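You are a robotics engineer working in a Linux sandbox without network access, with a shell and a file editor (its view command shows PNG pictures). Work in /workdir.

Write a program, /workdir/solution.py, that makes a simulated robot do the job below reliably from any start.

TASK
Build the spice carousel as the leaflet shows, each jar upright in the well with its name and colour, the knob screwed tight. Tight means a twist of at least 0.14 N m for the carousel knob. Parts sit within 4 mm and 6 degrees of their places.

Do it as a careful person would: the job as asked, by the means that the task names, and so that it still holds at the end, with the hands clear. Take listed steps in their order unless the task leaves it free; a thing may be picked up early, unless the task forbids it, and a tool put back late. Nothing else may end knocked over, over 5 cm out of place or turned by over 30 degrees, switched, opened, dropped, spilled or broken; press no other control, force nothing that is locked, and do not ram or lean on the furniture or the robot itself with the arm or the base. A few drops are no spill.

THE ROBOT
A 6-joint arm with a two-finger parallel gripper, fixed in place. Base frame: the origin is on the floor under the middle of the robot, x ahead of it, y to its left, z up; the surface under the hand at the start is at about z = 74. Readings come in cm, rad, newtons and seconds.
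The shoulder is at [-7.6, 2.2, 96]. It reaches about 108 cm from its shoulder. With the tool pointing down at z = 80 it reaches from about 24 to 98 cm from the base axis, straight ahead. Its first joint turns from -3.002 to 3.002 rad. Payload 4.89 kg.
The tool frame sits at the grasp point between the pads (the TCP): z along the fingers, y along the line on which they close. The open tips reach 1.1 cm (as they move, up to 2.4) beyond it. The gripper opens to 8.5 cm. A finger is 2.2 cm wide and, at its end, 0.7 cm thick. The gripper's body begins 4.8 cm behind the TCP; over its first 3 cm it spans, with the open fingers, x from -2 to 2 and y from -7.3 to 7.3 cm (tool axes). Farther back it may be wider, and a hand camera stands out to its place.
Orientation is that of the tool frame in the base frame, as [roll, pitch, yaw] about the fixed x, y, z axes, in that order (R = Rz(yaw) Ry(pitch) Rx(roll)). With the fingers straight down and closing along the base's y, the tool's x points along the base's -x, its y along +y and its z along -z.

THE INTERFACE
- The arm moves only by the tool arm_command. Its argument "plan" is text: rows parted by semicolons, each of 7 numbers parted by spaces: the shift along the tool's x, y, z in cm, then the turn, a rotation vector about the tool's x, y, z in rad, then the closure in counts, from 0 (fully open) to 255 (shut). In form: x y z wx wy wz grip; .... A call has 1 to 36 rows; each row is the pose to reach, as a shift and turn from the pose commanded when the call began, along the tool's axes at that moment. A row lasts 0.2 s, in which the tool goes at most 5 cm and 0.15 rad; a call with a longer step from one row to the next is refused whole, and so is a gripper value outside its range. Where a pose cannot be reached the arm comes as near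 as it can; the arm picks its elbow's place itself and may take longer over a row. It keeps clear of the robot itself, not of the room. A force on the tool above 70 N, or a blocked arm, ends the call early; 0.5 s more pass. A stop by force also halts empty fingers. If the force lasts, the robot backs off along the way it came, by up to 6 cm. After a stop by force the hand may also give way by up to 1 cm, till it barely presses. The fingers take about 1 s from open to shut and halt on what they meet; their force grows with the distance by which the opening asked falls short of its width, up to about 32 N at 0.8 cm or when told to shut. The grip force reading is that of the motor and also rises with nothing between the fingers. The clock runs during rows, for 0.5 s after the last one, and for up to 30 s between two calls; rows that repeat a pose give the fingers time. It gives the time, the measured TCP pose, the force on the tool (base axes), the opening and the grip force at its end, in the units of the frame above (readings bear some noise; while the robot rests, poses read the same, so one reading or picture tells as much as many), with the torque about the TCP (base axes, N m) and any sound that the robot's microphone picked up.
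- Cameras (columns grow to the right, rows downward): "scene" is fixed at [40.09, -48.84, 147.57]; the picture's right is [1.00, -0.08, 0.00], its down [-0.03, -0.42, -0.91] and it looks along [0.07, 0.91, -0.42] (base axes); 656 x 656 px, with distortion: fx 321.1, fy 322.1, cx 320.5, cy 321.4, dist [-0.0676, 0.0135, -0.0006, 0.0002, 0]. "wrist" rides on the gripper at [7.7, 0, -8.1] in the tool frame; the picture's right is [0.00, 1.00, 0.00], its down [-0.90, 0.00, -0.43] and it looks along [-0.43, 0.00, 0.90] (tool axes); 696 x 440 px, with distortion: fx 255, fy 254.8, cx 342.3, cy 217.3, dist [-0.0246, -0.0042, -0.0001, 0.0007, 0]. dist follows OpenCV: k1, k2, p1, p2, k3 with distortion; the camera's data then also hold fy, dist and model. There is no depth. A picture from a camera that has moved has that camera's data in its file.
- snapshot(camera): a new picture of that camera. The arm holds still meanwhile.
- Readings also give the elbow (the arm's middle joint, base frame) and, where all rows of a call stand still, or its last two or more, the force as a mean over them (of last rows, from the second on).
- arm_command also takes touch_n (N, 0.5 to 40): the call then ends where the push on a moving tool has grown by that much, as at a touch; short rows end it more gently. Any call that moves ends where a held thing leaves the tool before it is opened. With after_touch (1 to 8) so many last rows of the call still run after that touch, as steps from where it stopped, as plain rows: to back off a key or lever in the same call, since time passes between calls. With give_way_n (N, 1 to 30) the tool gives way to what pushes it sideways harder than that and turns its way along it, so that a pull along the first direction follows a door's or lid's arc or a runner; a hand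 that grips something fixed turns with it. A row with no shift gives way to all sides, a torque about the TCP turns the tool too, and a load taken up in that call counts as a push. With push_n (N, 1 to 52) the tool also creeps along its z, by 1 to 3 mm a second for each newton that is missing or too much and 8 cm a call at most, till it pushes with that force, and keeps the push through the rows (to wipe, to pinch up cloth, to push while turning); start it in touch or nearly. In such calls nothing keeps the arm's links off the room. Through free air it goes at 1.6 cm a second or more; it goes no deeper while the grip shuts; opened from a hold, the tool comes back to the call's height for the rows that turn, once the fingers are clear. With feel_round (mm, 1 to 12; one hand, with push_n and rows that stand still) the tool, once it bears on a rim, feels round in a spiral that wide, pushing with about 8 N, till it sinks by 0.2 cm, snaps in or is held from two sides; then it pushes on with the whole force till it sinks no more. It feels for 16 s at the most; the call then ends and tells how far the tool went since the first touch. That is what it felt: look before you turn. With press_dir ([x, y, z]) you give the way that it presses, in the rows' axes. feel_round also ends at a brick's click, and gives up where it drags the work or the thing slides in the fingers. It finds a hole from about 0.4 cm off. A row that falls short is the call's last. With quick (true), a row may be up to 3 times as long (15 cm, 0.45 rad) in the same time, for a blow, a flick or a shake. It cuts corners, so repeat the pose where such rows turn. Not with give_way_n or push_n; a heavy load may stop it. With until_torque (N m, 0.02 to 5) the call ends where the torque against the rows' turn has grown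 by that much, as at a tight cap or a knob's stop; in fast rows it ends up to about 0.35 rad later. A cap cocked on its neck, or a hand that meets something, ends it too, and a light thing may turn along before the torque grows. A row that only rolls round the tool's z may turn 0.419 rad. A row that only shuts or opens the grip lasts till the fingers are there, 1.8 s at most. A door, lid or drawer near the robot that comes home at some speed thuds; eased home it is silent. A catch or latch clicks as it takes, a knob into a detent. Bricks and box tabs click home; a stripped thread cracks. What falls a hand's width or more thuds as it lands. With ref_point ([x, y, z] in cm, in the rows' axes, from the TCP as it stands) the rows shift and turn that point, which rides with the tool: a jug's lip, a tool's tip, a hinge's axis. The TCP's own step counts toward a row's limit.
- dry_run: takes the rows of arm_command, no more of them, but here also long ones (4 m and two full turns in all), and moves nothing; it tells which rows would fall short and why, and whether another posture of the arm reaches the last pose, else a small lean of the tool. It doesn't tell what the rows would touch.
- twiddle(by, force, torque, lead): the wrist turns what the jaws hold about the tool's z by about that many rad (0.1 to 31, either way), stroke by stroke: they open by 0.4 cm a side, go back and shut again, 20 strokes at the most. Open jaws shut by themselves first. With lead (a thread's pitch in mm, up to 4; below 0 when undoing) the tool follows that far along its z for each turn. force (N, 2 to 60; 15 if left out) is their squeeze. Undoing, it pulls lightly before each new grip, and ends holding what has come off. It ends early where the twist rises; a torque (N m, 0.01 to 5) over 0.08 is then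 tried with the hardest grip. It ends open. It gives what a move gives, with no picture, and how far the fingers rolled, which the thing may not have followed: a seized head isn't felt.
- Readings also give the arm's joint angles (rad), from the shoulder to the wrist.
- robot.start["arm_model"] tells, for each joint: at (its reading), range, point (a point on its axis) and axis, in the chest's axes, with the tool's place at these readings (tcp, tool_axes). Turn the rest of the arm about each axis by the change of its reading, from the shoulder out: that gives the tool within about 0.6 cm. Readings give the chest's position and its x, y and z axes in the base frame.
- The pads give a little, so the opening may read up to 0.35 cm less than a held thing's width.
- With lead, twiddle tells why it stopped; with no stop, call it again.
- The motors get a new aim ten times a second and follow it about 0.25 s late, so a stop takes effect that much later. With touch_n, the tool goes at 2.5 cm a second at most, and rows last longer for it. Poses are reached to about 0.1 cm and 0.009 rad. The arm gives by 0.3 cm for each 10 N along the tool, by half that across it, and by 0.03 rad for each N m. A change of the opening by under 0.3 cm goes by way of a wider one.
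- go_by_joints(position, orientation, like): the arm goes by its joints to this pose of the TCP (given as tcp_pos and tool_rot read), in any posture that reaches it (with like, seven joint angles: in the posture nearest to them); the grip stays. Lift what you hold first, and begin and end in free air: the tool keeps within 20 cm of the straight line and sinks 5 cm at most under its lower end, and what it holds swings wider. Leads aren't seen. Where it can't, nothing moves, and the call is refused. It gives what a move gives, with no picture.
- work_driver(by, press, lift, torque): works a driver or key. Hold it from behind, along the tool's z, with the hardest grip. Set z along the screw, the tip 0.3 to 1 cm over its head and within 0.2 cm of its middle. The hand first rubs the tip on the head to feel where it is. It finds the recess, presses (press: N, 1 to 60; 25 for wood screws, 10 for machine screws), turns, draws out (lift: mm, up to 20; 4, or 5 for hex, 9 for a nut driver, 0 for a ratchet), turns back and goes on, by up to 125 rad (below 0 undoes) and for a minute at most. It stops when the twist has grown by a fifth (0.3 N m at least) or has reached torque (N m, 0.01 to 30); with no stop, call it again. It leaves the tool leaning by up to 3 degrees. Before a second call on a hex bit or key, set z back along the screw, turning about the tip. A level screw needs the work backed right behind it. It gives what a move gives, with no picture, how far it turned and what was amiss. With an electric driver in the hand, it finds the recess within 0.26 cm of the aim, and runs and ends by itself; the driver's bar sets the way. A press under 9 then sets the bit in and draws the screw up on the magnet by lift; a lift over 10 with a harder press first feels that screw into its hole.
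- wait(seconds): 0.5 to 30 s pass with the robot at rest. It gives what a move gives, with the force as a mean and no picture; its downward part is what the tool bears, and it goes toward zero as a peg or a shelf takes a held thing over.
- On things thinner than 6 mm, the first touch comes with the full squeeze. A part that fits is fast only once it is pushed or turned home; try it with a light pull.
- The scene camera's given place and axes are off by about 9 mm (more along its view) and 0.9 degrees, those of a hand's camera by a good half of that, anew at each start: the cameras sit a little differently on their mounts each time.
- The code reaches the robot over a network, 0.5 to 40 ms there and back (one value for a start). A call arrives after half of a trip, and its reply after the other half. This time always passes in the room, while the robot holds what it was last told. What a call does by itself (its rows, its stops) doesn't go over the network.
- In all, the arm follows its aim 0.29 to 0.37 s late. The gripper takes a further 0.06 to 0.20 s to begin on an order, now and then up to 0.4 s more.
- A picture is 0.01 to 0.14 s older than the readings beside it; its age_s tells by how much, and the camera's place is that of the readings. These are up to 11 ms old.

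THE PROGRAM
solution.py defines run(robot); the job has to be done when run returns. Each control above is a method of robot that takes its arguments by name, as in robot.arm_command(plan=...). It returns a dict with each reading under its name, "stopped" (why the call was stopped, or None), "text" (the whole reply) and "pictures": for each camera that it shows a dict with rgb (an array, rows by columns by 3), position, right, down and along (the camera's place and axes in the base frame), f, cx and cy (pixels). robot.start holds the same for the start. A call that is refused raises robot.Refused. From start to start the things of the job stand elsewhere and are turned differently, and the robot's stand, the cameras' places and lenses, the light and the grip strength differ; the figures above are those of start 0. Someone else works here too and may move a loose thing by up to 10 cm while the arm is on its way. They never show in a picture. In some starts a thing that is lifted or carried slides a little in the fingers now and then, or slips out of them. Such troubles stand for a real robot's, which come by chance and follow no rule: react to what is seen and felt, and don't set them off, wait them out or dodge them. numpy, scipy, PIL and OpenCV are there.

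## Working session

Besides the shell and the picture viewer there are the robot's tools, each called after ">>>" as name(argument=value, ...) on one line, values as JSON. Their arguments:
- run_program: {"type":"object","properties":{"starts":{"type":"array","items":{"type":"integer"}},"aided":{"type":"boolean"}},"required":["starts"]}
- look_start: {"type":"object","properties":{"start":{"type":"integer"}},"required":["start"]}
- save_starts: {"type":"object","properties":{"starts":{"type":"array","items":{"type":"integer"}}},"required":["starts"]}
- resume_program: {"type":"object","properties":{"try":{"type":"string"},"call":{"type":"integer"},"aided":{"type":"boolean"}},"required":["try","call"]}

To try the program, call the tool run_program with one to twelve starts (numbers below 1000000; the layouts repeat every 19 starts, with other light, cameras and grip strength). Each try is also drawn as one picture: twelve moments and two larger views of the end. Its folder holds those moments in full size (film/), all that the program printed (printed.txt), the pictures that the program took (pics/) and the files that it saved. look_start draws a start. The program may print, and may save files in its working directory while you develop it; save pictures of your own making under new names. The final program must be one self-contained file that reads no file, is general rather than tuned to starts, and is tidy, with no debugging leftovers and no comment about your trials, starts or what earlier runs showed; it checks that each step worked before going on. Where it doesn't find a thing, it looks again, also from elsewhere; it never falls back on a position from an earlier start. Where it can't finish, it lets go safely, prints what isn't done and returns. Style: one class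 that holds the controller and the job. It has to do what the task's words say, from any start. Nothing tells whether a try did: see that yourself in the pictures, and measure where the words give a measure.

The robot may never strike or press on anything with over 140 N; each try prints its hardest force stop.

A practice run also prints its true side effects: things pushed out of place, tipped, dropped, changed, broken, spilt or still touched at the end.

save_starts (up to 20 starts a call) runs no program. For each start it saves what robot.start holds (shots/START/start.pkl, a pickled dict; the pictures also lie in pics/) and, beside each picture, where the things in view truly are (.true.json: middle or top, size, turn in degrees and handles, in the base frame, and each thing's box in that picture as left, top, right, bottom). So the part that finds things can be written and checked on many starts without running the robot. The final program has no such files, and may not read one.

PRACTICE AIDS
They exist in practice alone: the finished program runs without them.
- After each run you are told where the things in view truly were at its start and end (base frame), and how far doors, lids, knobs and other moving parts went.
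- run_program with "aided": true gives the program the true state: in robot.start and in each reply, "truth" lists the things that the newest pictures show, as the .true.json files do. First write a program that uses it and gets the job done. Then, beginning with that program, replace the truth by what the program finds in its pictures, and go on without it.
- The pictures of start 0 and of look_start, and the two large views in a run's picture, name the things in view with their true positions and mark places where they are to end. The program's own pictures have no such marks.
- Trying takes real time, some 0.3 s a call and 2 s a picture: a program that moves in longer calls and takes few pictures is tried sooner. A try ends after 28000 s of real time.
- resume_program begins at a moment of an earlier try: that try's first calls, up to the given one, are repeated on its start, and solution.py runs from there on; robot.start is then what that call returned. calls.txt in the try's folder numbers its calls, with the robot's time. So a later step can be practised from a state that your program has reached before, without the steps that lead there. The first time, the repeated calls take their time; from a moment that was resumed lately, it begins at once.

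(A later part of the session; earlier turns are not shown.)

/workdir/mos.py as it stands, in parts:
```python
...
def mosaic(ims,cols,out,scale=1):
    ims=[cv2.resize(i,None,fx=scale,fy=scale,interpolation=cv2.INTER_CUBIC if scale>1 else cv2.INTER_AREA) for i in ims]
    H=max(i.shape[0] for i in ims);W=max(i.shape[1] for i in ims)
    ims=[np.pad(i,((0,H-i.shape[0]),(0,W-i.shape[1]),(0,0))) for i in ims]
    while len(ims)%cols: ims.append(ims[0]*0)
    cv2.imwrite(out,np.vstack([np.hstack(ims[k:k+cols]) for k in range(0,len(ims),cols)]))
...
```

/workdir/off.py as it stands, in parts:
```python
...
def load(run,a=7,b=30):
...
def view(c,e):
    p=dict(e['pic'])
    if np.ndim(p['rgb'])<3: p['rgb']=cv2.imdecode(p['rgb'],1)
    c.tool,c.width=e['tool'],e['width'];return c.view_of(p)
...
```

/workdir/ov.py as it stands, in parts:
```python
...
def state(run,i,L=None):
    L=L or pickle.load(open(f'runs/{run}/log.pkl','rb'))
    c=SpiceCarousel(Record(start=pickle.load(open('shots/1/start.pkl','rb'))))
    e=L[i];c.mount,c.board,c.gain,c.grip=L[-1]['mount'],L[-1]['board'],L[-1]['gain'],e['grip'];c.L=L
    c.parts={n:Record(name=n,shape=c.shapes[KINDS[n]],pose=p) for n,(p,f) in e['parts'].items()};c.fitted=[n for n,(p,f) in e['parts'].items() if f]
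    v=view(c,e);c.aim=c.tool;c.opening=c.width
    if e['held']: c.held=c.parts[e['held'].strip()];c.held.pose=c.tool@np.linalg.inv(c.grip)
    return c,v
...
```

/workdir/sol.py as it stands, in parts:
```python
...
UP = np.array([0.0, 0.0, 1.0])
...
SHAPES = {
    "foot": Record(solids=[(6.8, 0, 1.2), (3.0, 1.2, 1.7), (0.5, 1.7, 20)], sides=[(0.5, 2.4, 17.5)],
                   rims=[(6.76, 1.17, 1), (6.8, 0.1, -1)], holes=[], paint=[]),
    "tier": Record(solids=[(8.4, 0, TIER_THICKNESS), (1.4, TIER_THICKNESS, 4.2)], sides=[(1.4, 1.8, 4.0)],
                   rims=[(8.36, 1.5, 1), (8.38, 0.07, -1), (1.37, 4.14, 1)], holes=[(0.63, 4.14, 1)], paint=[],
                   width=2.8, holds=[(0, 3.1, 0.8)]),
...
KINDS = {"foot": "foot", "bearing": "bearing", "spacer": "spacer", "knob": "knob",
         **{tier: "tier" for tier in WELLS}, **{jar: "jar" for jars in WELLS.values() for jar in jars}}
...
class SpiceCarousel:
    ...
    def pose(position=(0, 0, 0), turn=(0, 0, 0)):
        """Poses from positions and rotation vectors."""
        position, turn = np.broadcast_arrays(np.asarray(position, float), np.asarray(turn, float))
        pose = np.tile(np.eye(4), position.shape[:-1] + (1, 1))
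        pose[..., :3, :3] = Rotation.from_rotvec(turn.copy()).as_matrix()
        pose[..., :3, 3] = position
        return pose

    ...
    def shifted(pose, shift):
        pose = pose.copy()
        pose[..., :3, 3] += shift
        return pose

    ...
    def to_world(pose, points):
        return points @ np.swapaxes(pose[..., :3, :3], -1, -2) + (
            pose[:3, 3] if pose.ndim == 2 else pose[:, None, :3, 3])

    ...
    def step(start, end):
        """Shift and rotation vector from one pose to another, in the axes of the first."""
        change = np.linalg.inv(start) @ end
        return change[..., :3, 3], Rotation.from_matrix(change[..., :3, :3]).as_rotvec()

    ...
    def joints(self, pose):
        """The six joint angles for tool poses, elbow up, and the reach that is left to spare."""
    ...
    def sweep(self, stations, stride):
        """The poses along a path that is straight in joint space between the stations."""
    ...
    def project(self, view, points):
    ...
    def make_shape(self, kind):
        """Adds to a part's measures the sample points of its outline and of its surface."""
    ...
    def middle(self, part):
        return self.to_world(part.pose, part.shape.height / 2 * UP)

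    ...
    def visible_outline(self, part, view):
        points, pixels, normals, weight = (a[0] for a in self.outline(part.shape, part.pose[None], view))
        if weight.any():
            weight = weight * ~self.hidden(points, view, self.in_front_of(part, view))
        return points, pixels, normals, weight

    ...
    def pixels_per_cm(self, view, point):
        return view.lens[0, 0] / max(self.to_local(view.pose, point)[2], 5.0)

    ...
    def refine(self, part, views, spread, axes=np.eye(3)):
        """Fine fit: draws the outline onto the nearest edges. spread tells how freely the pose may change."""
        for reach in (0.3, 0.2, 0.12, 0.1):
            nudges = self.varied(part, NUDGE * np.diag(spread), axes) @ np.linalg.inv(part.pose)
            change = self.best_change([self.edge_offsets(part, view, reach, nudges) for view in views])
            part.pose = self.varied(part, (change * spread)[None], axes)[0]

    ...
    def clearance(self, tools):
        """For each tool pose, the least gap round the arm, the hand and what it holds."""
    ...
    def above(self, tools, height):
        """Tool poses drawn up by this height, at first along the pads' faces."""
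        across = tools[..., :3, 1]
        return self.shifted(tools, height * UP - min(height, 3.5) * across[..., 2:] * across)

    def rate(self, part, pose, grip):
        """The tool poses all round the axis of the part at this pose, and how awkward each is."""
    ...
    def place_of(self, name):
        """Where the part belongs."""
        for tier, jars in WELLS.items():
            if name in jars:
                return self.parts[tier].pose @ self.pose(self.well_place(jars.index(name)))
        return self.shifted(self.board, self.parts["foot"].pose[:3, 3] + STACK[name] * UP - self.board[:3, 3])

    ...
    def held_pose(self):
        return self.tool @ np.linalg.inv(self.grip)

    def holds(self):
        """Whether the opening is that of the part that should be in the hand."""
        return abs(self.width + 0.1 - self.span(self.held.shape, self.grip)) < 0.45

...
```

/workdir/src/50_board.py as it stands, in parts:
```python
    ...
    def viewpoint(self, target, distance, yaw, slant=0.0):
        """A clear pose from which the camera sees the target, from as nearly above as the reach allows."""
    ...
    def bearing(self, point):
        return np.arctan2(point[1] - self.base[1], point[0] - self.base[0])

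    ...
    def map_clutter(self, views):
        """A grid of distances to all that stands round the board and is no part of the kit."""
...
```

```bash
cd /workdir; tail -qn1 runs/017_*/trace.txt; tail -9 runs/017_start1/trace.txt | cut -c1-220; for s in 2 4 6; do echo == $s; grep -B5 -A1 TROUBLE runs/017_start$s/trace.txt | cut -c1-230; done
```

```text
END real 34 cpu 1
END real 1586 cpu 72
END real 1763 cpu 113
END real 1728 cpu 111
  #12 snap 5
  #13 arm_ 7  t 17.9 [26.28, -52.17, 126.02] F [0.1, 0.3, -0.5] w 8.51  off [-0.01  0.03  0.02] 0.2
  #14 snap 6
  #15 arm_ 31  t 25.2 [20.24, 34.35, 106.34] F [-0.6, -0.4, 0.2] w 8.51  off [ 7.97 -0.65  2.04] 1.3
TROUBLE the arm fell short
  #16 arm_ 1 {'touch_n': 15} t 26.1 [20.24, 34.35, 106.34] F [-0.2, 0.0, -0.7] w 8.51  off [0. 0. 0.] 0.1
  #17 arm_ 3  t 27.1 [20.23, 34.35, 106.44] F [0.5, 0.1, 0.6] w 8.51  off [-0.01  0.   -5.56] 0.1
TROUBLE the arm fell short
END real 34 cpu 1
== 2
  #286 arm_ 5  t 535.5 [35.11, 50.47, 81.31] F [0.2, -0.8, 0.2] w 3.99  off [-0.    0.02  0.01] 0.2
  #287 arm_ 6 {'touch_n': 12} t 537.4 [35.07, 50.48, 84.27] F [-1.0, -0.6, -1.8] w 3.99  off [-0.04  0.02 -0.03] 0.1
  #288 arm_ 4  t 538.9 [35.05, 50.47, 89.76] F [-0.2, 0.5, -0.9] w 3.99  off [-0.06  0.01 -0.04] 0.1
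  #289 snap 92
    gauge paprika a0.82 m0.38 at [35.12 50.51 87.43] tilt 0.1 err [-0.08  0.01  0.13] T0 d [ 0. -0. -0.] [ 0. -0.  0.]
TROUBLE there is no clear way for the arm
  #290 arm_ 1 {'touch_n': 15} t 540.0 [35.05, 50.46, 89.74] F [0.8, 0.4, -0.4] w 3.99  off [-0.04 -0.   -0.05] 0.1
== 4
  #89 arm_ 5  t 158.9 [79.71, 36.54, 83.58] F [1.0, 0.1, 0.4] w 4.13  off [-0.07  0.    0.03] 0.0
  #90 arm_ 8  t 161.1 [79.77, 36.56, 99.29] F [0.3, -0.5, 0.3] w 4.13  off [-0.01  0.02  0.  ] 0.1
  #91 snap 39
    follow True foot a0.92 m0.25 at [80.87 37.1  85.29] tilt 0.0 err [-0.03 -0.1  -0.01] T0
    follow False bearing a0.00 m0.00 at [80.99 37.13 77.79] tilt 0.0 err [ 0.09 -0.07 -0.01] T0
TROUBLE the bearing does not sit at its place
  #92 arm_ 1 {'touch_n': 15} t 161.9 [79.77, 36.56, 99.27] F [0.6, 0.4, 0.0] w 4.13  off [-0.01  0.02 -0.02] 0.0
--
  #127 arm_ 5  t 226.0 [70.14, 21.06, 81.35] F [-1.1, -0.3, 0.8] w 3.93  off [ 0.02 -0.03 -0.01] 0.1
  #128 arm_ 6 {'touch_n': 12} t 227.8 [70.16, 21.1, 84.29] F [0.1, 0.1, -0.2] w 3.93  off [ 0.03  0.02 -0.06] 0.1
  #129 arm_ 4  t 229.2 [70.06, 21.16, 89.81] F [-0.2, 0.1, -1.5] w 3.93  off [-0.07  0.08 -0.04] 0.0
  #130 snap 52
    gauge sage a0.80 m0.35 at [70.08 21.09 87.48] tilt 0.1 err [-0.02 -0.11  0.08] T0 d [0. 0. 0.] [ 0. -0.  0.]
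TROUBLE there is no clear way for the arm
  #131 arm_ 1 {'touch_n': 15} t 230.2 [70.07, 21.15, 89.84] F [-0.4, 0.6, -0.2] w 3.93  off [-0.04  0.05 -0.  ] 0.1
--
    follow True spacer a0.89 m1.13 at [63.39 11.11 78.85] tilt 0.0 err [-0.01 -0.09  0.05] T0
  #271 arm_ 8 {'touch_n': 4} t 473.2 [63.4, 10.83, 83.48] F [0.1, 1.0, 0.4] w 4.37  off [ 0.03 -0.02 -0.05] 0.3
  #272 arm_ 5  t 475.2 [63.48, 10.77, 83.48] F [-0.7, 0.2, 0.7] w 2.39  off [ 0.1  -0.07 -0.04] 0.2
  #273 arm_ 6 {'touch_n': 12} t 477.0 [63.42, 10.83, 86.47] F [-0.8, -0.1, -0.9] w 2.39  off [ 0.01  0.01 -0.04] 0.2
  #274 arm_ 4  t 478.9 [63.42, 10.8, 92.05] F [0.7, -0.6, 1.1] w 0.15 stopped in row 4: the held thing left the tool off [ 0.01 -0.02  0.04] 0.1
TROUBLE stopped in row 4: the held thing left the tool; the commanded pose is now the measured one
  #275 arm_ 5  t 481.1 [63.42, 10.8, 92.05] F [-0.7, 0.2, -0.4] w 3.14  off [0. 0. 0.] 0.0
--
  #424 arm_ 7 {'touch_n': 4} t 748.0 [74.74, 8.05, 78.59] F [0.5, 0.0, -0.9] w 5.89  off [ 0.01 -0.03  0.04] 0.2
  #425 arm_ 5  t 750.1 [74.74, 8.06, 78.6] F [0.2, 0.3, 0.4] w 4.0  off [ 0.01 -0.01  0.04] 0.1
  #426 arm_ 6 {'touch_n': 12} t 752.0 [74.65, 8.13, 81.57] F [-0.1, 0.0, -1.1] w 4.0  off [-0.08  0.06 -0.  ] 0.2
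  #427 arm_ 4  t 753.4 [74.74, 8.07, 87.09] F [-0.1, 0.6, -0.1] w 0.09  off [ 0.01 -0.    0.02] 0.2
  #428 snap 135
TROUBLE the cloves is not in the hand
    gauge cloves a0.50 m0.19 at [74.    7.28 85.68] tilt 109.1 err [-0.3  -0.32  8.38] T90 d [-1.2   0.07 -2.55] [-11.88  -0.26  20.42]
== 6
  #209 arm_ 6 {'touch_n': 6} t 403.0 [71.97, -20.79, 81.24] F [1.0, 0.0, -0.1] w 4.82  off [-0.14  0.07 -0.02] 0.2
  #210 snap 71
    follow True pepper a0.65 m0.49 at [ 71.56 -17.6   77.21] tilt 89.4 err [-0.04 -0.1   0.01] T90
    follow True pepper a0.61 m0.98 at [ 71.56 -17.76  77.16] tilt 84.7 err [-0.04 -0.26 -0.04] T90
  #211 arm_ 7 {'touch_n': 4} t 405.2 [71.96, -20.81, 78.94] F [-0.1, 0.3, 0.8] w 4.82 stopped in row 7: TOUCH off [-0.1   0.1   0.44] 0.7
TROUBLE stopped in row 7: the force on the tool changed by as much as was asked; the commanded pose now lies on the row's line, as far along as the tool got
  #212 arm_ 3 {'touch_n': 15} t 407.1 [72.07, -20.89, 81.91] F [0.0, 0.1, -0.1] w 4.82  off [ 0.05 -0.09 -0.03] 0.2
```

```bash
cd /workdir && sed -n 15,17p runs/017_start1/calls.txt | cut -c1-200; for s in 2 6; do echo == $s; grep -m1 -A22 "TAKE bearing" runs/017_start$s/trace.txt | grep -v snap| cut -c1-170; done; grep -h gauge runs/017_*/trace.txt | grep -v 'd \[ *-\?0\. *-\?0\. *-\?0\.\]' | cut -c1-190; grep -h -A1 "feel_round\|twid" runs/017_*/trace.txt | cut -c1-200
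```

```text
15 25.2 s arm_command
16 26.1 s arm_command
17 27.1 s arm_command
== 2
TAKE bearing cost 1.8 lean 8 tilt 20 goal [37.55 41.48 75.3 ] [0. 0. 1.] STOPOVER span 3.4
  #71 arm_ 10  t 127.4 [39.8, 32.31, 87.28] F [0.2, -0.5, 0.6] w 5.31  off [ 0.04 -0.06  0.05] 0.4
    follow True bearing a0.88 m0.47 at [39.29 33.36 75.37] tilt 28.8 err [-0.01 -0.14 -0.03] T27
    follow True bearing a0.88 m0.47 at [39.3  33.37 75.36] tilt 29.5 err [-0.   -0.13 -0.04] T27
  #73 arm_ 7 {'touch_n': 6} t 130.9 [39.69, 32.32, 80.27] F [0.3, 0.5, 1.0] w 5.31  off [-0.03 -0.02 -0.11] 0.4
    follow True bearing a0.85 m0.60 at [39.31 33.41 75.4 ] tilt 25.4 err [ 0.01 -0.09  0.  ] T27
    follow True bearing a0.87 m1.07 at [39.3  33.33 75.46] tilt 25.4 err [-0.   -0.17  0.06] T27
  #75 arm_ 8 {'touch_n': 4} t 133.3 [39.32, 32.5, 77.52] F [0.3, -0.1, 1.0] w 5.31  off [-0.01  0.01 -0.05] 0.3
  #76 arm_ 5  t 135.5 [39.3, 32.49, 77.52] F [-0.7, 0.2, 0.8] w 3.36  off [-0.03 -0.   -0.04] 0.2
  #77 arm_ 6 {'touch_n': 12} t 137.4 [39.59, 32.45, 80.49] F [0.4, 0.0, -1.3] w 3.36  off [ 0.06 -0.01 -0.04] 0.2
  #78 arm_ 5  t 139.1 [39.54, 32.42, 87.33] F [0.3, 0.2, 0.0] w 3.36  off [-0.03 -0.03 -0.02] 0.3
    gauge bearing a0.82 m0.48 at [39.4  33.27 85.32] tilt 25.3 err [-0.1  -0.13  0.12] T27 d [-0.  0. -0.] [ 0. -0.  0.]
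  #80 arm_ 6  t 141.3 [37.48, 41.63, 86.69] F [0.2, -0.5, -1.0] w 3.36  off [-0.05  0.03 -0.03] 0.2
  #81 arm_ 7 {'touch_n': 6} t 144.6 [37.55, 41.64, 80.07] F [0.0, 0.5, -0.6] w 3.36  off [0.03 0.04 0.05] 0.3
    gauge bearing a0.89 m0.48 at [37.48 41.46 77.85] tilt 0.2 err [-0.12 -0.14  0.15] T2 d [-0.  0.  0.] [0. 0. 0.]
  #83 arm_ 1 {'touch_n': 6} t 145.6 [37.55, 41.64, 80.07] F [-1.2, 0.3, -0.9] w 3.36  off [0.03 0.04 0.05] 0.3
  #84 arm_ 6 {'touch_n': 5} t 147.4 [37.54, 41.62, 78.8] F [0.3, 0.7, -0.3] w 3.36  off [0.01 0.01 0.08] 0.2
  #85 arm_ 20 {'touch_n': 3} t 149.5 [37.53, 41.52, 78.42] F [-0.2, -1.1, -0.5] w 3.36 stopped in row 7: TOUCH off [-0.  -0.1  1.2] 0.1
  #86 arm_ 5  t 151.3 [37.53, 41.52, 78.42] F [0.0, -0.8, 0.2] w 4.18  off [0. 0. 0.] 0.0
== 6
TAKE bearing cost 2.0 lean 16 tilt 18 goal [67.49 -0.41 75.3 ] [0. 0. 1.] STOPOVER span 3.4
  #71 arm_ 10  t 132.5 [85.77, 15.51, 87.28] F [0.3, 0.7, -1.3] w 5.31  off [-0.03 -0.09  0.02] 0.2
    follow True bearing a0.83 m0.64 at [84.72 16.21 75.44] tilt 34.2 err [-0.08  0.01 -0.06] T31
    follow True bearing a0.83 m0.64 at [84.72 16.21 75.45] tilt 34.2 err [-0.08  0.01 -0.05] T31
  #73 arm_ 7 {'touch_n': 6} t 136.0 [85.87, 15.78, 80.38] F [0.1, -1.0, 0.5] w 5.31  off [ 0.05  0.08 -0.04] 0.1
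    follow True bearing a0.87 m0.63 at [84.73 16.23 75.51] tilt 33.2 err [-0.07  0.03  0.01] T31
    follow True bearing a0.86 m1.27 at [84.7  16.2  75.57] tilt 34.0 err [-0.1   0.    0.07] T31
  #75 arm_ 8 {'touch_n': 4} t 138.3 [85.68, 16.1, 77.59] F [0.0, -0.1, -0.3] w 5.31  off [-0.03 -0.01 -0.02] 0.2
  #76 arm_ 5  t 140.6 [85.69, 16.1, 77.62] F [0.1, 0.4, -0.2] w 3.36  off [-0.01 -0.01  0.01] 0.1
  #77 arm_ 6 {'touch_n': 12} t 142.4 [85.75, 15.62, 80.56] F [0.8, -0.4, -1.3] w 3.36  off [-0.03 -0.08  0.01] 0.1
  #78 arm_ 5  t 144.1 [85.92, 15.69, 87.33] F [-0.9, 0.3, -0.8] w 3.36  off [ 0.13  0.06 -0.05] 0.1
    gauge bearing a0.88 m0.48 at [84.91 15.82 85.27] tilt 33.9 err [-0.09  0.02  0.07] T31 d [0. 0. 0.] [0. 0. 0.]
  #80 arm_ 20  t 148.8 [67.83, -0.59, 86.81] F [-0.6, 0.2, -0.6] w 3.36  off [0.17 0.11 0.06] 0.3
  #81 arm_ 7 {'touch_n': 6} t 152.2 [67.6, -0.76, 80.17] F [-0.2, -0.6, -0.7] w 3.36  off [-0.06 -0.06  0.12] 0.3
    gauge bearing a0.92 m0.48 at [67.29 -0.47 77.89] tilt 0.3 err [-0.11 -0.07 -0.01] T3 d [-0.  0.  0.] [0. 0. 0.]
  #83 arm_ 1 {'touch_n': 6} t 153.1 [67.59, -0.75, 80.14] F [-0.2, -0.1, -1.0] w 3.36  off [-0.07 -0.05  0.09] 0.5
  #84 arm_ 6 {'touch_n': 5} t 154.9 [67.67, -0.83, 78.72] F [0.2, 0.2, -1.3] w 3.36  off [ 0.03 -0.11 -0.03] 0.3
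  #85 arm_ 19 {'touch_n': 3} t 156.9 [67.64, -0.75, 78.37] F [0.0, 0.7, -0.4] w 3.36 stopped in row 7: TOUCH off [-0.01  0.    1.12] 0.2
  #86 arm_ 5  t 158.8 [67.64, -0.75, 78.38] F [0.1, -0.2, -0.2] w 4.12  off [0.   0.   0.01] 0.0
    gauge sage a0.85 m0.41 at [46.33 62.01 84.21] tilt 1.6 err [-0.07 -0.09  0.11] T2 d [ 0.28 -0.05 -0.01] [-1.77 -0.03  0.01]
    gauge pepper a0.79 m0.37 at [51.35 53.65 84.51] tilt 3.8 err [-0.05 -0.15  0.11] T2 d [ 0.26 -0.04 -0.2 ] [-2.07 -0.    0.33]
    gauge mint a0.93 m0.37 at [41.06 59.2  84.54] tilt 4.2 err [-0.14 -0.1   0.14] T3 d [ 0.28 -0.07 -0.09] [-1.56  0.06  0.24]
    gauge paprika a0.78 m0.35 at [17.89 54.14 87.42] tilt 2.2 err [-0.01  0.04  0.02] T0 d [-0.24 -0.05 -0.03] [ 2.22 -0.11  0.05]
    gauge paprika a0.88 m0.35 at [51.   59.18 95.55] tilt 3.0 err [-0.1  -0.02  0.05] T2 d [ 0.35 -0.01 -0.  ] [-3.18  0.16 -0.04]
    gauge cumin a0.79 m0.33 at [46.37 62.13 95.53] tilt 2.2 err [ 0.07 -0.17  0.13] T2 d [ 0.28 -0.02 -0.1 ] [-1.72 -0.16  0.27]
    gauge juniper a0.88 m0.36 at [51.19 53.58 95.68] tilt 4.4 err [-0.01 -0.12  0.18] T2 d [ 0.24 -0.07 -0.12] [-2.12  0.14  0.04]
    gauge cloves a0.78 m0.43 at [81.16 68.02 87.49] tilt 1.8 err [-0.04 -0.08  0.09] T2 d [ 0.1   0.07 -0.13] [-0.82 -1.51  0.54]
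    gauge bearing a0.93 m0.22 at [80.91 37.1  96.37] tilt 7.1 err [-0.19 -0.1   0.17] T6 d [ 0.14  0.02 -0.03] [-5.02 -0.11  4.77]
    gauge walnut tier a0.86 m0.57 at [51.15 33.38 85.95] tilt 0.2 yaw -45.1 err [-0.05 -0.12  0.15] T0 d [-0.09  0.02 -0.11] [ 0.    0.09 -0.  ]
    gauge sage a0.85 m0.36 at [84.92 40.97 84.39] tilt 2.0 err [ 0.02 -0.13  0.09] T0 d [ 0.12  0.01 -0.12] [-1.88 -0.11  0.03]
    gauge bamboo tier a0.86 m0.55 at [80.97 37.12 97.95] tilt 0.4 yaw -50.7 d [-0.04 -0.    0.01] [0.44 0.16 0.  ]
    gauge cloves a0.50 m0.19 at [74.    7.28 85.68] tilt 109.1 err [-0.3  -0.32  8.38] T90 d [-1.2   0.07 -2.55] [-11.88  -0.26  20.42]
    gauge cloves a0.82 m0.36 at [74.46  7.68 86.15] tilt 84.3 err [0.26 0.18 0.15] T90 d [-0.06  0.04 -0.17] [ 1.32 -0.13 -1.41]
    gauge walnut tier a0.86 m0.64 at [70.22 18.19 97.75] tilt 0.3 yaw -91.6 err [-0.08 -0.01  0.05] T0 d [ 0.17 -0.02  0.06] [-0.01  0.13  0.01]
    gauge mint a0.93 m0.37 at [73.32 23.36 84.28] tilt 2.4 err [-0.08  0.06  0.08] T2 d [ 0.23 -0.04 -0.07] [-1.72  0.04  0.03]
    gauge thyme a0.89 m0.35 at [72.85 13.31 84.29] tilt 1.8 err [ 0.05  0.01 -0.01] T3 d [ 0.24 -0.02  0.02] [-1.85 -0.03 -0.23]
    gauge pepper a0.80 m0.36 at [67.12 13.71 84.64] tilt 4.4 err [-0.18  0.01  0.14] T3 d [ 0.22 -0.02 -0.12] [-1.87  0.22  0.29]
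    gauge cumin a0.90 m0.34 at [75.88 18.34 95.43] tilt 1.4 err [-0.12  0.04  0.03] T0 d [ 0.22 -0.03 -0.02] [-1.7  -0.06  0.03]
    gauge turmeric a0.90 m0.36 at [73.11 23.25 95.54] tilt 2.7 err [-0.09  0.05  0.04] T2 d [ 0.2  -0.02 -0.06] [-1.82 -0.1   0.03]
    gauge paprika a0.89 m0.34 at [73.02 13.5  95.43] tilt 1.0 err [0.02 0.1  0.03] T2 d [ 0.28 -0.01 -0.06] [-1.56 -0.1   0.03]
    gauge cloves a0.82 m0.36 at [67.76 23.53 95.28] tilt 3.1 err [-0.14  0.03  0.08] T2 d [ 0.29 -0.03  0.27] [-1.42  0.09  0.01]
  #181 arm_ 3 {'push_n': 9, 'feel_round': 4} t 328.3 [51.47, 53.95, 84.73] F [1.1, -0.1, 1.1] w 3.94 stopped in row 3: it sank and bears again, or is held from two sides
     TEXT ['the tool went since the first touch: [0.05, -0.08, -0.92]', 'stopped in row 3: it sank and bears again, or is held from two sides; the commanded pose is now the measured one'] off [ 0.05 -
--
  #443 twid 1 {'by': 20, 'lead': 1.25, 'torque': 0.22} t 874.3 [46.27, 56.53, 101.41] F [0.3, -0.6, 0.2] w 4.93 
     TEXT ['fingers rolled: 16.406', 'strokes: 6']
  #444 twid 1 {'by': 20, 'lead': 1.25, 'torque': 0.22} t 941.2 [46.27, 56.54, 101.2] F [-0.1, -0.4, 0.5] w 4.93 
     TEXT ['fingers rolled: 15.708', 'strokes: 6']
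  #445 twid 1 {'by': 20, 'lead': 1.25, 'torque': 0.22} t 965.4 [46.27, 56.56, 101.3] F [0.0, 1.1, 0.4] w 4.93 the twist at the wrist rose to the torque asked for
     TEXT ['fingers rolled: 0.489', 'strokes: 2']
  #446 twid 1 {'by': 2, 'lead': 1.25, 'torque': 0.22} t 978.5 [46.27, 56.59, 101.34] F [-0.3, 0.0, -0.6] w 4.96 the twist at the wrist rose to the torque asked for
     TEXT ['fingers rolled: 0.0', 'strokes: 2']
--
  #85 arm_ 3 {'push_n': 9, 'feel_round': 4} t 149.2 [79.81, 36.49, 88.82] F [-0.5, -0.1, -0.7] w 3.26 
     TEXT ['the tool went since the first touch: [-0.07, 0.05, -7.89]'] off [-0.2   0.07 -8.03] 1.5
--
  #513 arm_ 3 {'push_n': 9, 'feel_round': 4} t 936.6 [80.82, 37.15, 101.83] F [-1.0, -0.4, 8.3] w 3.34 
     TEXT ['the tool went since the first touch: [-0.04, -0.02, -0.02]'] off [-0.13 -0.01 -0.33] 0.8
--
  #517 twid 1 {'by': 20, 'lead': 1.25, 'torque': 0.22} t 1008.8 [80.9, 37.2, 101.56] F [0.0, 0.7, 0.0] w 4.97 
     TEXT ['fingers rolled: 16.406', 'strokes: 6']
  #518 twid 1 {'by': 20, 'lead': 1.25, 'torque': 0.22} t 1074.2 [80.89, 37.17, 101.27] F [-0.2, 0.0, -0.3] w 5.04 
     TEXT ['fingers rolled: 15.708', 'strokes: 6']
  #519 twid 1 {'by': 20, 'lead': 1.25, 'torque': 0.22} t 1097.1 [80.89, 37.17, 101.26] F [0.1, -0.5, 0.4] w 4.94 the twist at the wrist rose to the torque asked for
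     TEXT ['fingers rolled: 0.506', 'strokes: 2']
  #520 twid 1 {'by': 2, 'lead': 1.25, 'torque': 0.22} t 1110.0 [80.89, 37.14, 101.29] F [0.5, 0.2, 0.2] w 4.97 the twist at the wrist rose to the torque asked for
     TEXT ['fingers rolled: 0.017', 'strokes: 2']
--
  #104 arm_ 3 {'push_n': 9, 'feel_round': 4} t 199.0 [70.49, 17.43, 89.28] F [2.3, -3.8, 0.3] w 3.23 
     TEXT [] off [-0.03  0.03 -7.4 ] 0.1
--
  #256 arm_ 3 {'push_n': 9, 'feel_round': 4} t 492.2 [67.41, 13.61, 84.88] F [-0.9, 0.4, 2.4] w 3.95 stopped in row 3: it sank and bears again, or is held from two sides
     TEXT ['the tool went since the first touch: [-0.01, -0.1, -0.93]', 'stopped in row 3: it sank and bears again, or is held from two sides; the commanded pose is now the measured one'] off [-0.02 -
--
  #333 arm_ 3 {'push_n': 9, 'feel_round': 4} t 630.9 [76.09, 18.19, 96.03] F [-0.4, -0.4, -0.8] w 3.94 stopped in row 3: it sank and bears again, or is held from two sides
     TEXT ['the tool went since the first touch: [0.11, -0.04, -0.66]', 'stopped in row 3: it sank and bears again, or is held from two sides; the commanded pose is now the measured one'] off [ 0.08 -
--
  #466 arm_ 3 {'push_n': 9, 'feel_round': 4} t 890.8 [70.19, 18.4, 101.72] F [10.3, -3.5, 9.4] w 3.38 
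     TEXT ['the tool went since the first touch: [-0.34, 0.09, 0.08]'] off [-0.28  0.09 -0.24] 1.2
--
  #470 twid 1 {'by': 20, 'lead': 1.25, 'torque': 0.22} t 962.3 [70.23, 18.3, 101.46] F [-0.4, -0.1, -0.1] w 4.93 
     TEXT ['fingers rolled: 16.406', 'strokes: 6']
  #471 twid 1 {'by': 20, 'lead': 1.25, 'torque': 0.22} t 1027.9 [70.23, 18.3, 101.24] F [-0.5, 0.1, 0.1] w 5.04 
     TEXT ['fingers rolled: 15.708', 'strokes: 6']
  #472 twid 1 {'by': 20, 'lead': 1.25, 'torque': 0.22} t 1051.5 [70.26, 18.3, 101.3] F [0.4, 0.6, -0.2] w 5.04 the twist at the wrist rose to the torque asked for
     TEXT ['fingers rolled: 0.506', 'strokes: 2']
  #473 twid 1 {'by': 2, 'lead': 1.25, 'torque': 0.22} t 1064.4 [70.27, 18.31, 101.34] F [-0.6, -0.5, 0.5] w 4.95 the twist at the wrist rose to the torque asked for
     TEXT ['fingers rolled: 0.0', 'strokes: 2']
```

```bash
cd /workdir && cat >> ov.py <<'E'
E
cat > t18.py <<'E'
from ov import *
def full(run,i):
    c,v=state(run,i);L=c.L;P=c.parts;t,w=c.tool,c.width
    k=[j for j,e in enumerate(L) if len(e['parts'])==18][0]
    c.parts={n:Record(name=n,shape=c.shapes[KINDS[n]],pose=p) for n,(p,f) in L[k]['parts'].items()}
    c.map_clutter([view(c,e) for e in L[7:30]]);c.parts,c.tool,c.width=P,t,w;return c,v
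if __name__=='__main__':
  for run,i in (('017_start2',92),('017_start4',52)):
    c,v=full(run,i);c.opening=0;g=c.place_of(c.held.name);tools,costs=c.rate(c.held,g,c.grip);goal=c.above(tools[costs.argmin()],8.5)
    for p in (c.aim,goal): print(c.clearance(np.array([c.shifted(p,h*UP) for h in range(0,20,2)])))
E
python t18.py; python - <<'E'
from ov import *
c,v=state('017_start1',6);c.board=pickle.load(open('runs/008_start1/log.pkl','rb'))[-1]['board']
t=c.to_world(c.board,np.array([-35,-15,0]));p=c.viewpoint(t,38,c.bearing(t)-1.4);print(p,c.joints(p),c.base,c.joints(c.aim))
E
ls runs/017_start1 runs/017_start1/film
```

```text
[ 2.22  2.22  2.22  2.22  2.29  3.4   5.08  6.93  8.85 10.8 ]
[ 4.53  6.14  7.93  9.8  11.71 13.65 15.61 17.57 19.54 21.52]
[ 8.57 10.57 12.57 14.57 16.57 17.82 18.59 19.54 20.63 21.86]
[ 1.61  2.25  2.84  3.12  3.12  3.76  5.15  6.85  8.68 10.57]
[[ -0.97  -0.19  -0.12  11.75]
 [ -0.19   0.98  -0.02  35.09]
 [  0.12   0.    -0.99 104.3 ]
 [  0.     0.     0.     1.  ]] (array([ 0.96, -0.35,  2.09,  1.66,  1.49,  0.76]), np.float64(40.64081629930833)) [ 6.   -0.01 96.02] (array([-1.4 ,  0.18,  1.07,  1.25,  1.67, -1.5 ]), np.float64(11.327818831152953))
runs/017_start1:
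calls.txt
film
film.png
log.pkl
pics
printed.txt
solution.py
trace.txt

runs/017_start1/film:
00_0s.png
01_0s.png
02_5s.png
03_5s.png
04_12s.png
05_12s.png
06_18s.png
07_18s.png
08_25s.png
09_25s.png
10_27s.png
11_27s.png
```

```bash
cd /workdir && for s in 2 4 6; do for t in walnut bamboo; do grep "$t tier a" runs/017_start$s/trace.txt | sed -E 's/ *(f|g)[a-z]* .*yaw ([-0-9.]*).*/\1\2/' | tr '\n' ' '; echo; done; done; cat > zo.py <<'E'
# zo.py run i j .. : zoom on held part, expected outline (green)
from ov import *
def zoom(c,v,p,h=80,k=3):
    px=c.project(v,c.middle(p)[None])[0];x0,y0=max(int(px[0])-h,0),min(max(int(px[1])-h,0),440-2*h)
    im=cv2.resize(np.ascontiguousarray(v.rgb[y0:y0+2*h,x0:x0+2*h,::-1]),None,fx=k,fy=k,interpolation=cv2.INTER_CUBIC)
    pt,q,n,w=c.visible_outline(p,v)
    for u in q[w>.3]: cv2.circle(im,tuple(((u-(x0,y0)+.5)*k).astype(int).tolist()),1,(0,255,0),-1)
    return im
if __name__=='__main__':
    L=pickle.load(open(f'runs/{sys.argv[1]}/log.pkl','rb'));ims=[]
    for i in sys.argv[2:]:
        c,v=state(sys.argv[1],int(i),L);ims.append(zoom(c,v,c.held,65))
    mosaic(ims,4,'/tmp/m.png')
E
I=$(grep -B1 "gauge \(sage\|pepper\|mint\|cumin\)" runs/017_start2/trace.txt | grep snap | awk '{print $3}'); python zo.py 017_start2 $I
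```

```text
f-0.7 f-0.7 f-1.0 f-0.7 g-0.7 g-0.7 f-1.3 f0.0 f-0.6 f-0.6 f1.3 f1.3 f2.4 f1.3 f-0.4 f0.5 f1.0 f0.4 f0.5 f1.1 f0.4 
f-0.9 f-0.8 f-0.7 f-0.7 g-0.7 g-0.7 f-0.9 f-1.0 f-0.6 f-1.2 f-0.1 f0.3 f-0.2 f-0.3 f0.1 f-0.8 f-1.3 f0.3 f1.0 f0.6 f1.0 
f-45.1 f-45.1 f-45.4 f-45.0 g-45.1 g-45.1 f-44.7 f-44.7 f-44.6 f-44.6 f-45.1 f-46.3 f-46.9 f-46.5 f-47.0 f-46.7 f-46.3 f-46.8 f-46.5 f-46.1 f-46.0 
f-44.9 f-45.0 f-45.0 f-44.9 g-45.0 g-50.7 f-46.2 f-47.0 f-47.9 f-48.3 f-48.7 f-49.7 f-48.7 f-49.1 f-49.0 f-49.8 f-49.6 f-50.0 f-49.7 f-49.7 f-49.3 
f-89.9 f-89.9 f-90.0 f-89.9 g-89.9 g-91.6 f-91.3 f-89.5 f-90.4 f-91.3 f-93.2 f-92.9 f-94.8 f-94.8 f-94.7 f-94.7 f-92.5 f-92.5 f-91.6 f-93.2 f-93.3 
f-90.1 f-90.1 f-90.2 f-90.1 g-90.1 g-90.2 f-90.3 f-90.6 f-91.3 f-91.3 f-91.5 f-92.4 f-95.0 f-94.7 f-95.8 f-94.9 f-95.1 f-95.2 f-95.5 f-95.7 f-95.0 
```

View /tmp/m.png

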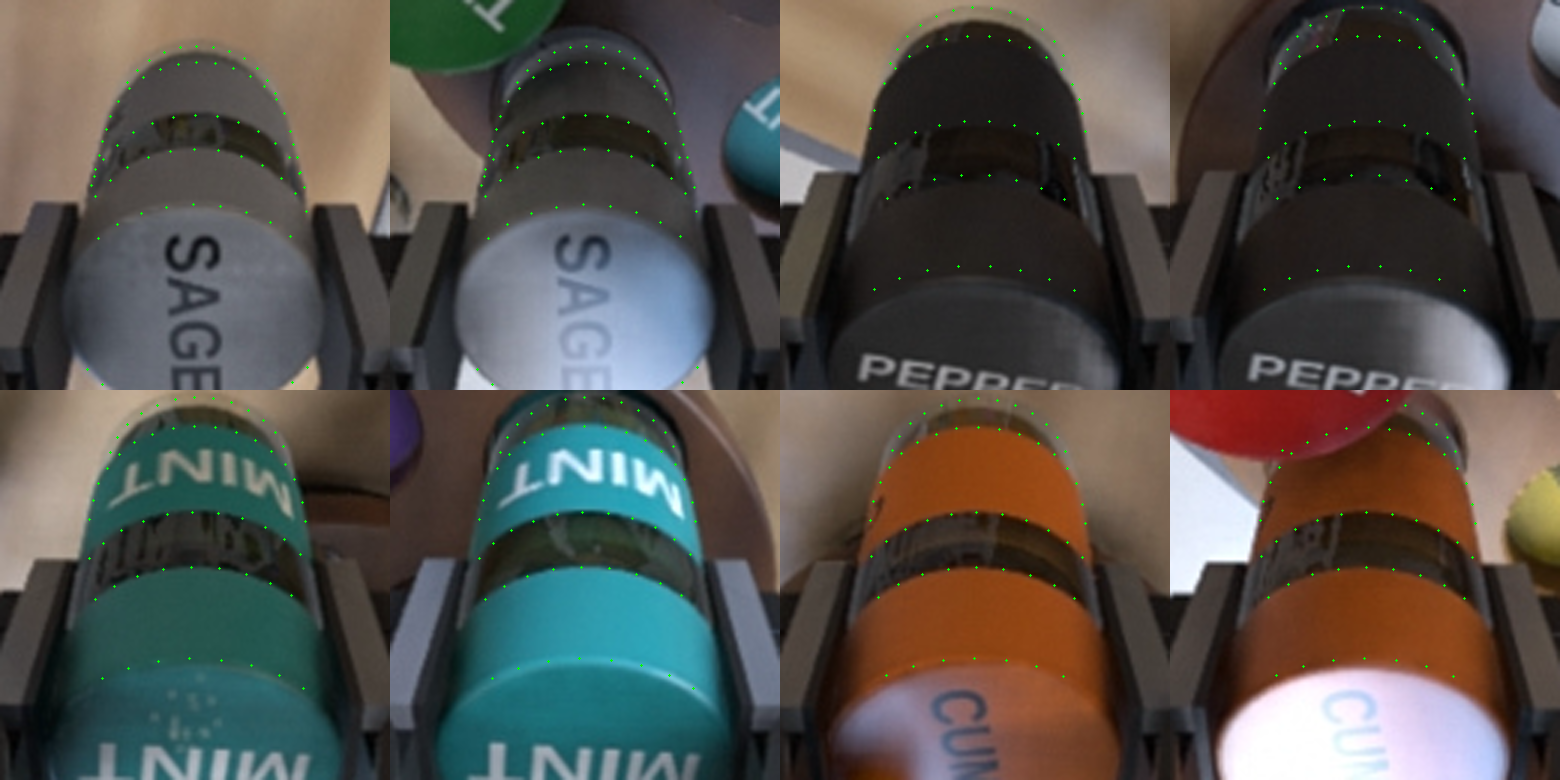

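```bash
cd /workdir && cat > x.py <<'E'
def go(c):
    pass
E
python - <<'E'
from ov import *
c,v=state('017_start1',6);c.board=pickle.load(open('runs/008_start1/log.pkl','rb'))[-1]['board']
t=c.to_world(c.board,np.array([-35,-15,0]));p=c.viewpoint(t,38,c.bearing(t)-1.4)
P=np.array(c.sweep([c.aim,p],4.2));print(np.c_[P[:,:3,3],c.joints(P)[0]][-6:])
L=pickle.load(open('runs/008_start1/log.pkl','rb'));print(L[7]['tool'],c.joints(L[7]['tool']))
for s in (2,4,6):
    L=pickle.load(open(f'runs/017_start{s}/log.pkl','rb'));print(L[7]['tool'][:3,3],c.joints(L[7]['tool']))
mosaic([cv2.resize(cv2.imread('runs/017_start1/film/11_27s.png'),None,fx=.8,fy=.8)],1,'/tmp/m.png')
E
```

```text
[[ 31.08  30.84 109.27   0.51  -0.25   1.9    1.58   1.52   0.33]
 [ 27.43  32.51 108.33   0.6   -0.27   1.93   1.6    1.52   0.42]
 [ 23.63  33.79 107.36   0.69  -0.29   1.97   1.61   1.51   0.5 ]
 [ 19.72  34.65 106.37   0.78  -0.31   2.01   1.63   1.5    0.59]
 [ 15.74  35.09 105.35   0.87  -0.33   2.05   1.64   1.49   0.68]
 [ 11.75  35.09 104.3    0.96  -0.35   2.09   1.66   1.49   0.76]]
[[ -0.98  -0.18  -0.1   20.17]
 [ -0.18   0.98  -0.01  34.41]
 [  0.1    0.01  -0.99 106.39]
 [  0.     0.     0.     1.  ]] (array([ 0.76, -0.31,  2.01,  1.63,  1.5 ,  0.58]), np.float64(37.91430413746059))
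[ 18.62  38.05 104.28] (array([ 0.86, -0.22,  2.01,  1.71,  1.49,  0.84]), np.float64(37.66998487182328))
[ 46.13  33.92 104.34] (array([0.39, 0.09, 1.73, 1.75, 1.47, 0.97]), np.float64(28.505548627209002))
[ 54.54  49.43 104.29] (array([0.56, 0.49, 1.2 , 1.63, 1.46, 1.07]), np.float64(14.288797933626057))
```

View /tmp/m.png

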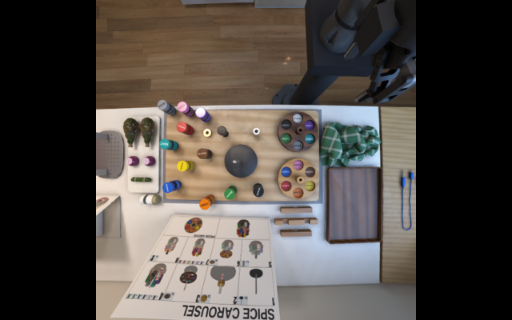

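```bash
cd /workdir && for s in 2 4 6; do grep -m1 -B9 twid runs/017_start$s/trace.txt | grep -v "TEXT\|snap\|follow\|twid" | sed 's/stopped in row//;s/arm_//' | cut -c1-135; tail -4 runs/017_start$s/trace.txt | grep knob; done; grep -B3 -A2 "#104 arm" runs/017_start6/trace.txt | cut -c1-150
cat > t19.py <<'E'
from ov import *
import glob
for run in sys.argv[1:]:
    L=pickle.load(open(f'runs/{run}/log.pkl','rb'));o=[];g=None
    for i,e in enumerate(L):
        if not e['held']: g=None;continue
        if g is None: g=e['grip'];o.append('|'+e['held'][:4])
        c,v=state(run,i,L);c.grip=g;p=c.held
        if not c.holds():continue
        if p.shape.kind=='jar':
            r=SHAPES['jar'].rims;SHAPES['jar'].rims=[(1.95,7.16,1)]+r[1:-1];p.shape=c.make_shape('jar');SHAPES['jar'].rims=r
        p.pose=ex=c.held_pose();pt,px,n,w=c.visible_outline(p,v)
        c.refine(p,[v],(0.1, 0.05, 0.1, 0.005, 0.03, 0.02),c.tool[:3,:3])
        d=np.sum((c.project(v,c.to_world(p.pose@np.linalg.inv(ex),pt))-px)*n,1)/c.pixels_per_cm(v,c.middle(p))
        s,t=c.step(ex,p.pose);s=s@g[:3,:3];t=np.degrees(t@g[:3,:3])
        o.append(f"{np.sqrt(np.average(d**2,weights=w))*100:.0f}({s[0]*10:.0f},{t[1]:.0f})")
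    print(run,' '.join(o))
E
python t19.py 017_start2 017_start4 017_start6
```

```text
  #436  1 {'touch_n': 6} t 794.1 [46.28, 56.45, 102.72] F [0.0, 0.0, -0.6] w 3.34  off [ 0.06  0.01 -0.03] 0.2
    gauge knob a0.82 m0.31 at [46.31 56.32 99.04] tilt 0.1 d [ 0. -0. -0.] [-0. -0.  0.]
  #438  1 {'touch_n': 6} t 795.1 [46.28, 56.45, 102.74] F [0.8, 0.1, 0.0] w 3.34  off [ 0.06  0.01 -0.01] 0.2
  #439  27 {'touch_n': 3} t 799.2 [46.22, 56.49, 101.75] F [-1.4, 2.2, -0.3] w 3.34  18: TOUCH off [-0.02  0.05  0.6 ] 0.3
  #440  12 {'push_n': 5, 'until_torque': 0.15} t 802.2 [46.3, 56.6, 101.68] F [3.4, 6.0, 3.0] w 3.34  off [ 0.08  0.11 -0.07] 0.5
  #441  12 {'push_n': 5, 'until_torque': 0.15} t 805.3 [46.32, 56.46, 101.64] F [-0.1, -0.5, 5.7] w 3.34  off [ 0.02 -0.14 -0.04] 0.6
  #442  12 {'touch_n': 3} t 807.7 [46.31, 56.45, 101.64] F [-0.1, -0.4, -0.7] w 3.34  9: TOUCH off [-0.01 -0.01 -0.6 ] 0.0
    follow True knob a0.84 m0.46 at [46.25 56.54 97.18] tilt 0.0
    gauge knob a0.77 m0.31 at [81.12 37.01 99.1 ] tilt 0.4 d [-0.  0.  0.] [0. 0. 0.]
  #511  1 {'touch_n': 6} t 915.8 [81.01, 37.18, 102.85] F [1.1, 0.1, -0.8] w 3.34  off [0.08 0.05 0.03] 0.4
  #512  27 {'touch_n': 3} t 919.2 [80.95, 37.16, 102.16] F [-0.2, -0.4, -0.2] w 3.34  15: TOUCH off [-0.    0.01  0.94] 0.2
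  #513  3 {'push_n': 9, 'feel_round': 4} t 936.6 [80.82, 37.15, 101.83] F [-1.0, -0.4, 8.3] w 3.34 
  #514  12 {'push_n': 5, 'until_torque': 0.15} t 939.6 [80.91, 37.22, 101.78] F [3.4, 1.0, 3.8] w 3.34  off [ 0.09  0.07 -0.05] 0.1
  #515  12 {'push_n': 5, 'until_torque': 0.15} t 942.6 [80.89, 37.08, 101.73] F [0.3, -0.6, 5.6] w 3.34  off [-0.02 -0.14 -0.05] 0.5
  #516  12 {'touch_n': 3} t 945.2 [80.9, 37.08, 101.73] F [-0.2, -1.2, -0.2] w 3.34  10: TOUCH off [ 0.01  0.   -0.6 ] 0.0
    follow True knob a0.84 m0.46 at [80.93 37.1  97.19] tilt 0.0
    gauge knob a0.77 m0.32 at [70.16 18.4  99.12] tilt 0.3 d [-0.  0.  0.] [-0.  0.  0.]
  #464  1 {'touch_n': 6} t 870.2 [70.41, 18.31, 102.66] F [0.9, -0.4, 0.3] w 3.38  off [0.01 0.02 0.02] 0.2
  #465  27 {'touch_n': 3} t 873.3 [70.47, 18.31, 101.96] F [0.9, -0.4, -1.3] w 3.38  13: TOUCH off [0.07 0.02 0.92] 0.1
  #466  3 {'push_n': 9, 'feel_round': 4} t 890.8 [70.19, 18.4, 101.72] F [10.3, -3.5, 9.4] w 3.38 
  #467  12 {'push_n': 5, 'until_torque': 0.15} t 893.9 [70.04, 18.38, 101.66] F [6.4, -5.0, 4.4] w 3.38  off [-0.15 -0.02 -0.06] 1.1
  #468  12 {'push_n': 5, 'until_torque': 0.15} t 896.9 [70.07, 18.5, 101.6] F [9.3, 0.1, 4.5] w 3.38  off [ 0.03  0.12 -0.06] 0.6
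  #469  12 {'touch_n': 3} t 897.6 [70.12, 18.48, 101.59] F [7.8, 0.4, 0.7] w 3.38  1: TOUCH off [ 0.05 -0.02 -0.61] 0.1
    follow True knob a0.83 m0.48 at [70.21 18.36 97.16] tilt 0.0
    follow True foot a0.90 m0.34 at [70.33 18.28 85.26] tilt 0.0 err [-0.07 -0.02 -0.04] T0
  #102 arm_ 1 {'touch_n': 6} t 184.6 [70.47, 17.45, 98.65] F [-0.1, -0.1, -1.6] w 3.23  off [0.01 0.04 0.04] 0.2
  #103 arm_ 36 {'touch_n': 7} t 186.3 [70.52, 17.4, 96.68] F [0.2, 0.7, -1.1] w 3.23 stopped in row 6: TOUCH off [ 0.05 -0.02 16.37] 0.2
  #104 arm_ 3 {'push_n': 9, 'feel_round': 4} t 199.0 [70.49, 17.43, 89.28] F [2.3, -3.8, 0.3] w 3.23 
     TEXT [] off [-0.03  0.03 -7.4 ] 0.1
  #105 arm_ 18 {'touch_n': 7} t 203.2 [70.45, 17.42, 80.21] F [2.4, -1.9, -0.3] w 3.23  off [-0.04 -0.01 -0.1 ] 0.1
017_start2 |bear 4(-1,0) 4(-0,0) |bear 8(-0,1) 8(-0,1) |waln 15(-1,0) 16(-1,0) |thym 10(-0,1) 10(-1,0) |sage 3(1,0) 3(1,1) |pepp 9(-1,-0) 13(1,1) |mint 2(1,0) 3(1,1) |garl 3(0,0) 4(0,0) |rose 6(-1,0) 6(-1,0) |spac 11(-1,1) 11(0,1) |bamb 8(-0,0) 9(-0,0) |papr 10(-0,0) 9(-0,1) 9(-1,0) 9(-1,0) 10(-0,0) 8(-1,0) 8(-1,0) 10(-0,0) |papr 10(-0,-0) 11(0,1) |cumi 2(1,0) 3(1,1) |juni 7(-0,0) 9(0,0) |turm 14(-1,1) 15(-0,1) |suma 8(0,1) 9(0,1) |clov 9(0,1) 10(1,1) |knob 9(-1,0) 7(-1,0)
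017_start4 |bear 6(1,3) 13(2,7) |waln 9(-0,0) 9(-0,0) |sage 4(-0,0) 5(0,1) 5(0,1) 5(0,1) 4(0,0) 9(2,3) 9(2,3) 4(0,1) |sage 9(0,1) 13(2,2) |thym 4(0,0) 5(0,1) |mint 6(1,0) 6(1,0) |pepp 4(1,0) 6(1,-0) |rose 6(0,0) 6(-0,0) |garl 3(1,0) 3(1,1) |spac 6(2,1) 6(2,1) |bamb 5(0,0) 32(0,-0) |cumi 4(0,1) 4(0,1) |papr 4(0,1) 5(0,1) |turm 6(-0,1) 5(-0,0) |juni 6(-0,1) 6(-0,1) |clov 7(-1,-1) 7(-1,-1) |clov |clov 9(3,3) 8(3,3) |clov 7(-0,-0) 6(-0,-0) |suma 2(0,-0) 2(1,0) |knob 5(1,1) 4(1,1)
017_start6 |bear 10(-1,-1) 10(-1,-1) |bear 9(-1,-0) 8(-0,0) |waln 7(-0,0) 12(1,-0) |sage 5(-0,0) 5(0,0) |mint 10(2,2) 7(-0,0) |thym 5(0,1) 6(1,1) |rose 11(-0,1) 12(-0,1) |pepp 7(3,5) 6(3,5) |pepp 12(1,2) 13(-0,1) |garl 9(-1,0) 9(-0,0) |spac 5(0,1) 5(1,1) |bamb 6(-0,0) 6(-0,0) |cumi 6(0,1) 5(-0,0) |turm 9(0,1) 9(0,0) |turm 9(-1,0) 10(-0,1) |papr 3(0,0) 3(0,0) |clov 2(0,0) 21(1,0) |juni 7(0,1) 8(-0,-0) |suma 11(-1,0) 11(-1,0) |knob 13(-1,1) 12(-1,1)
```

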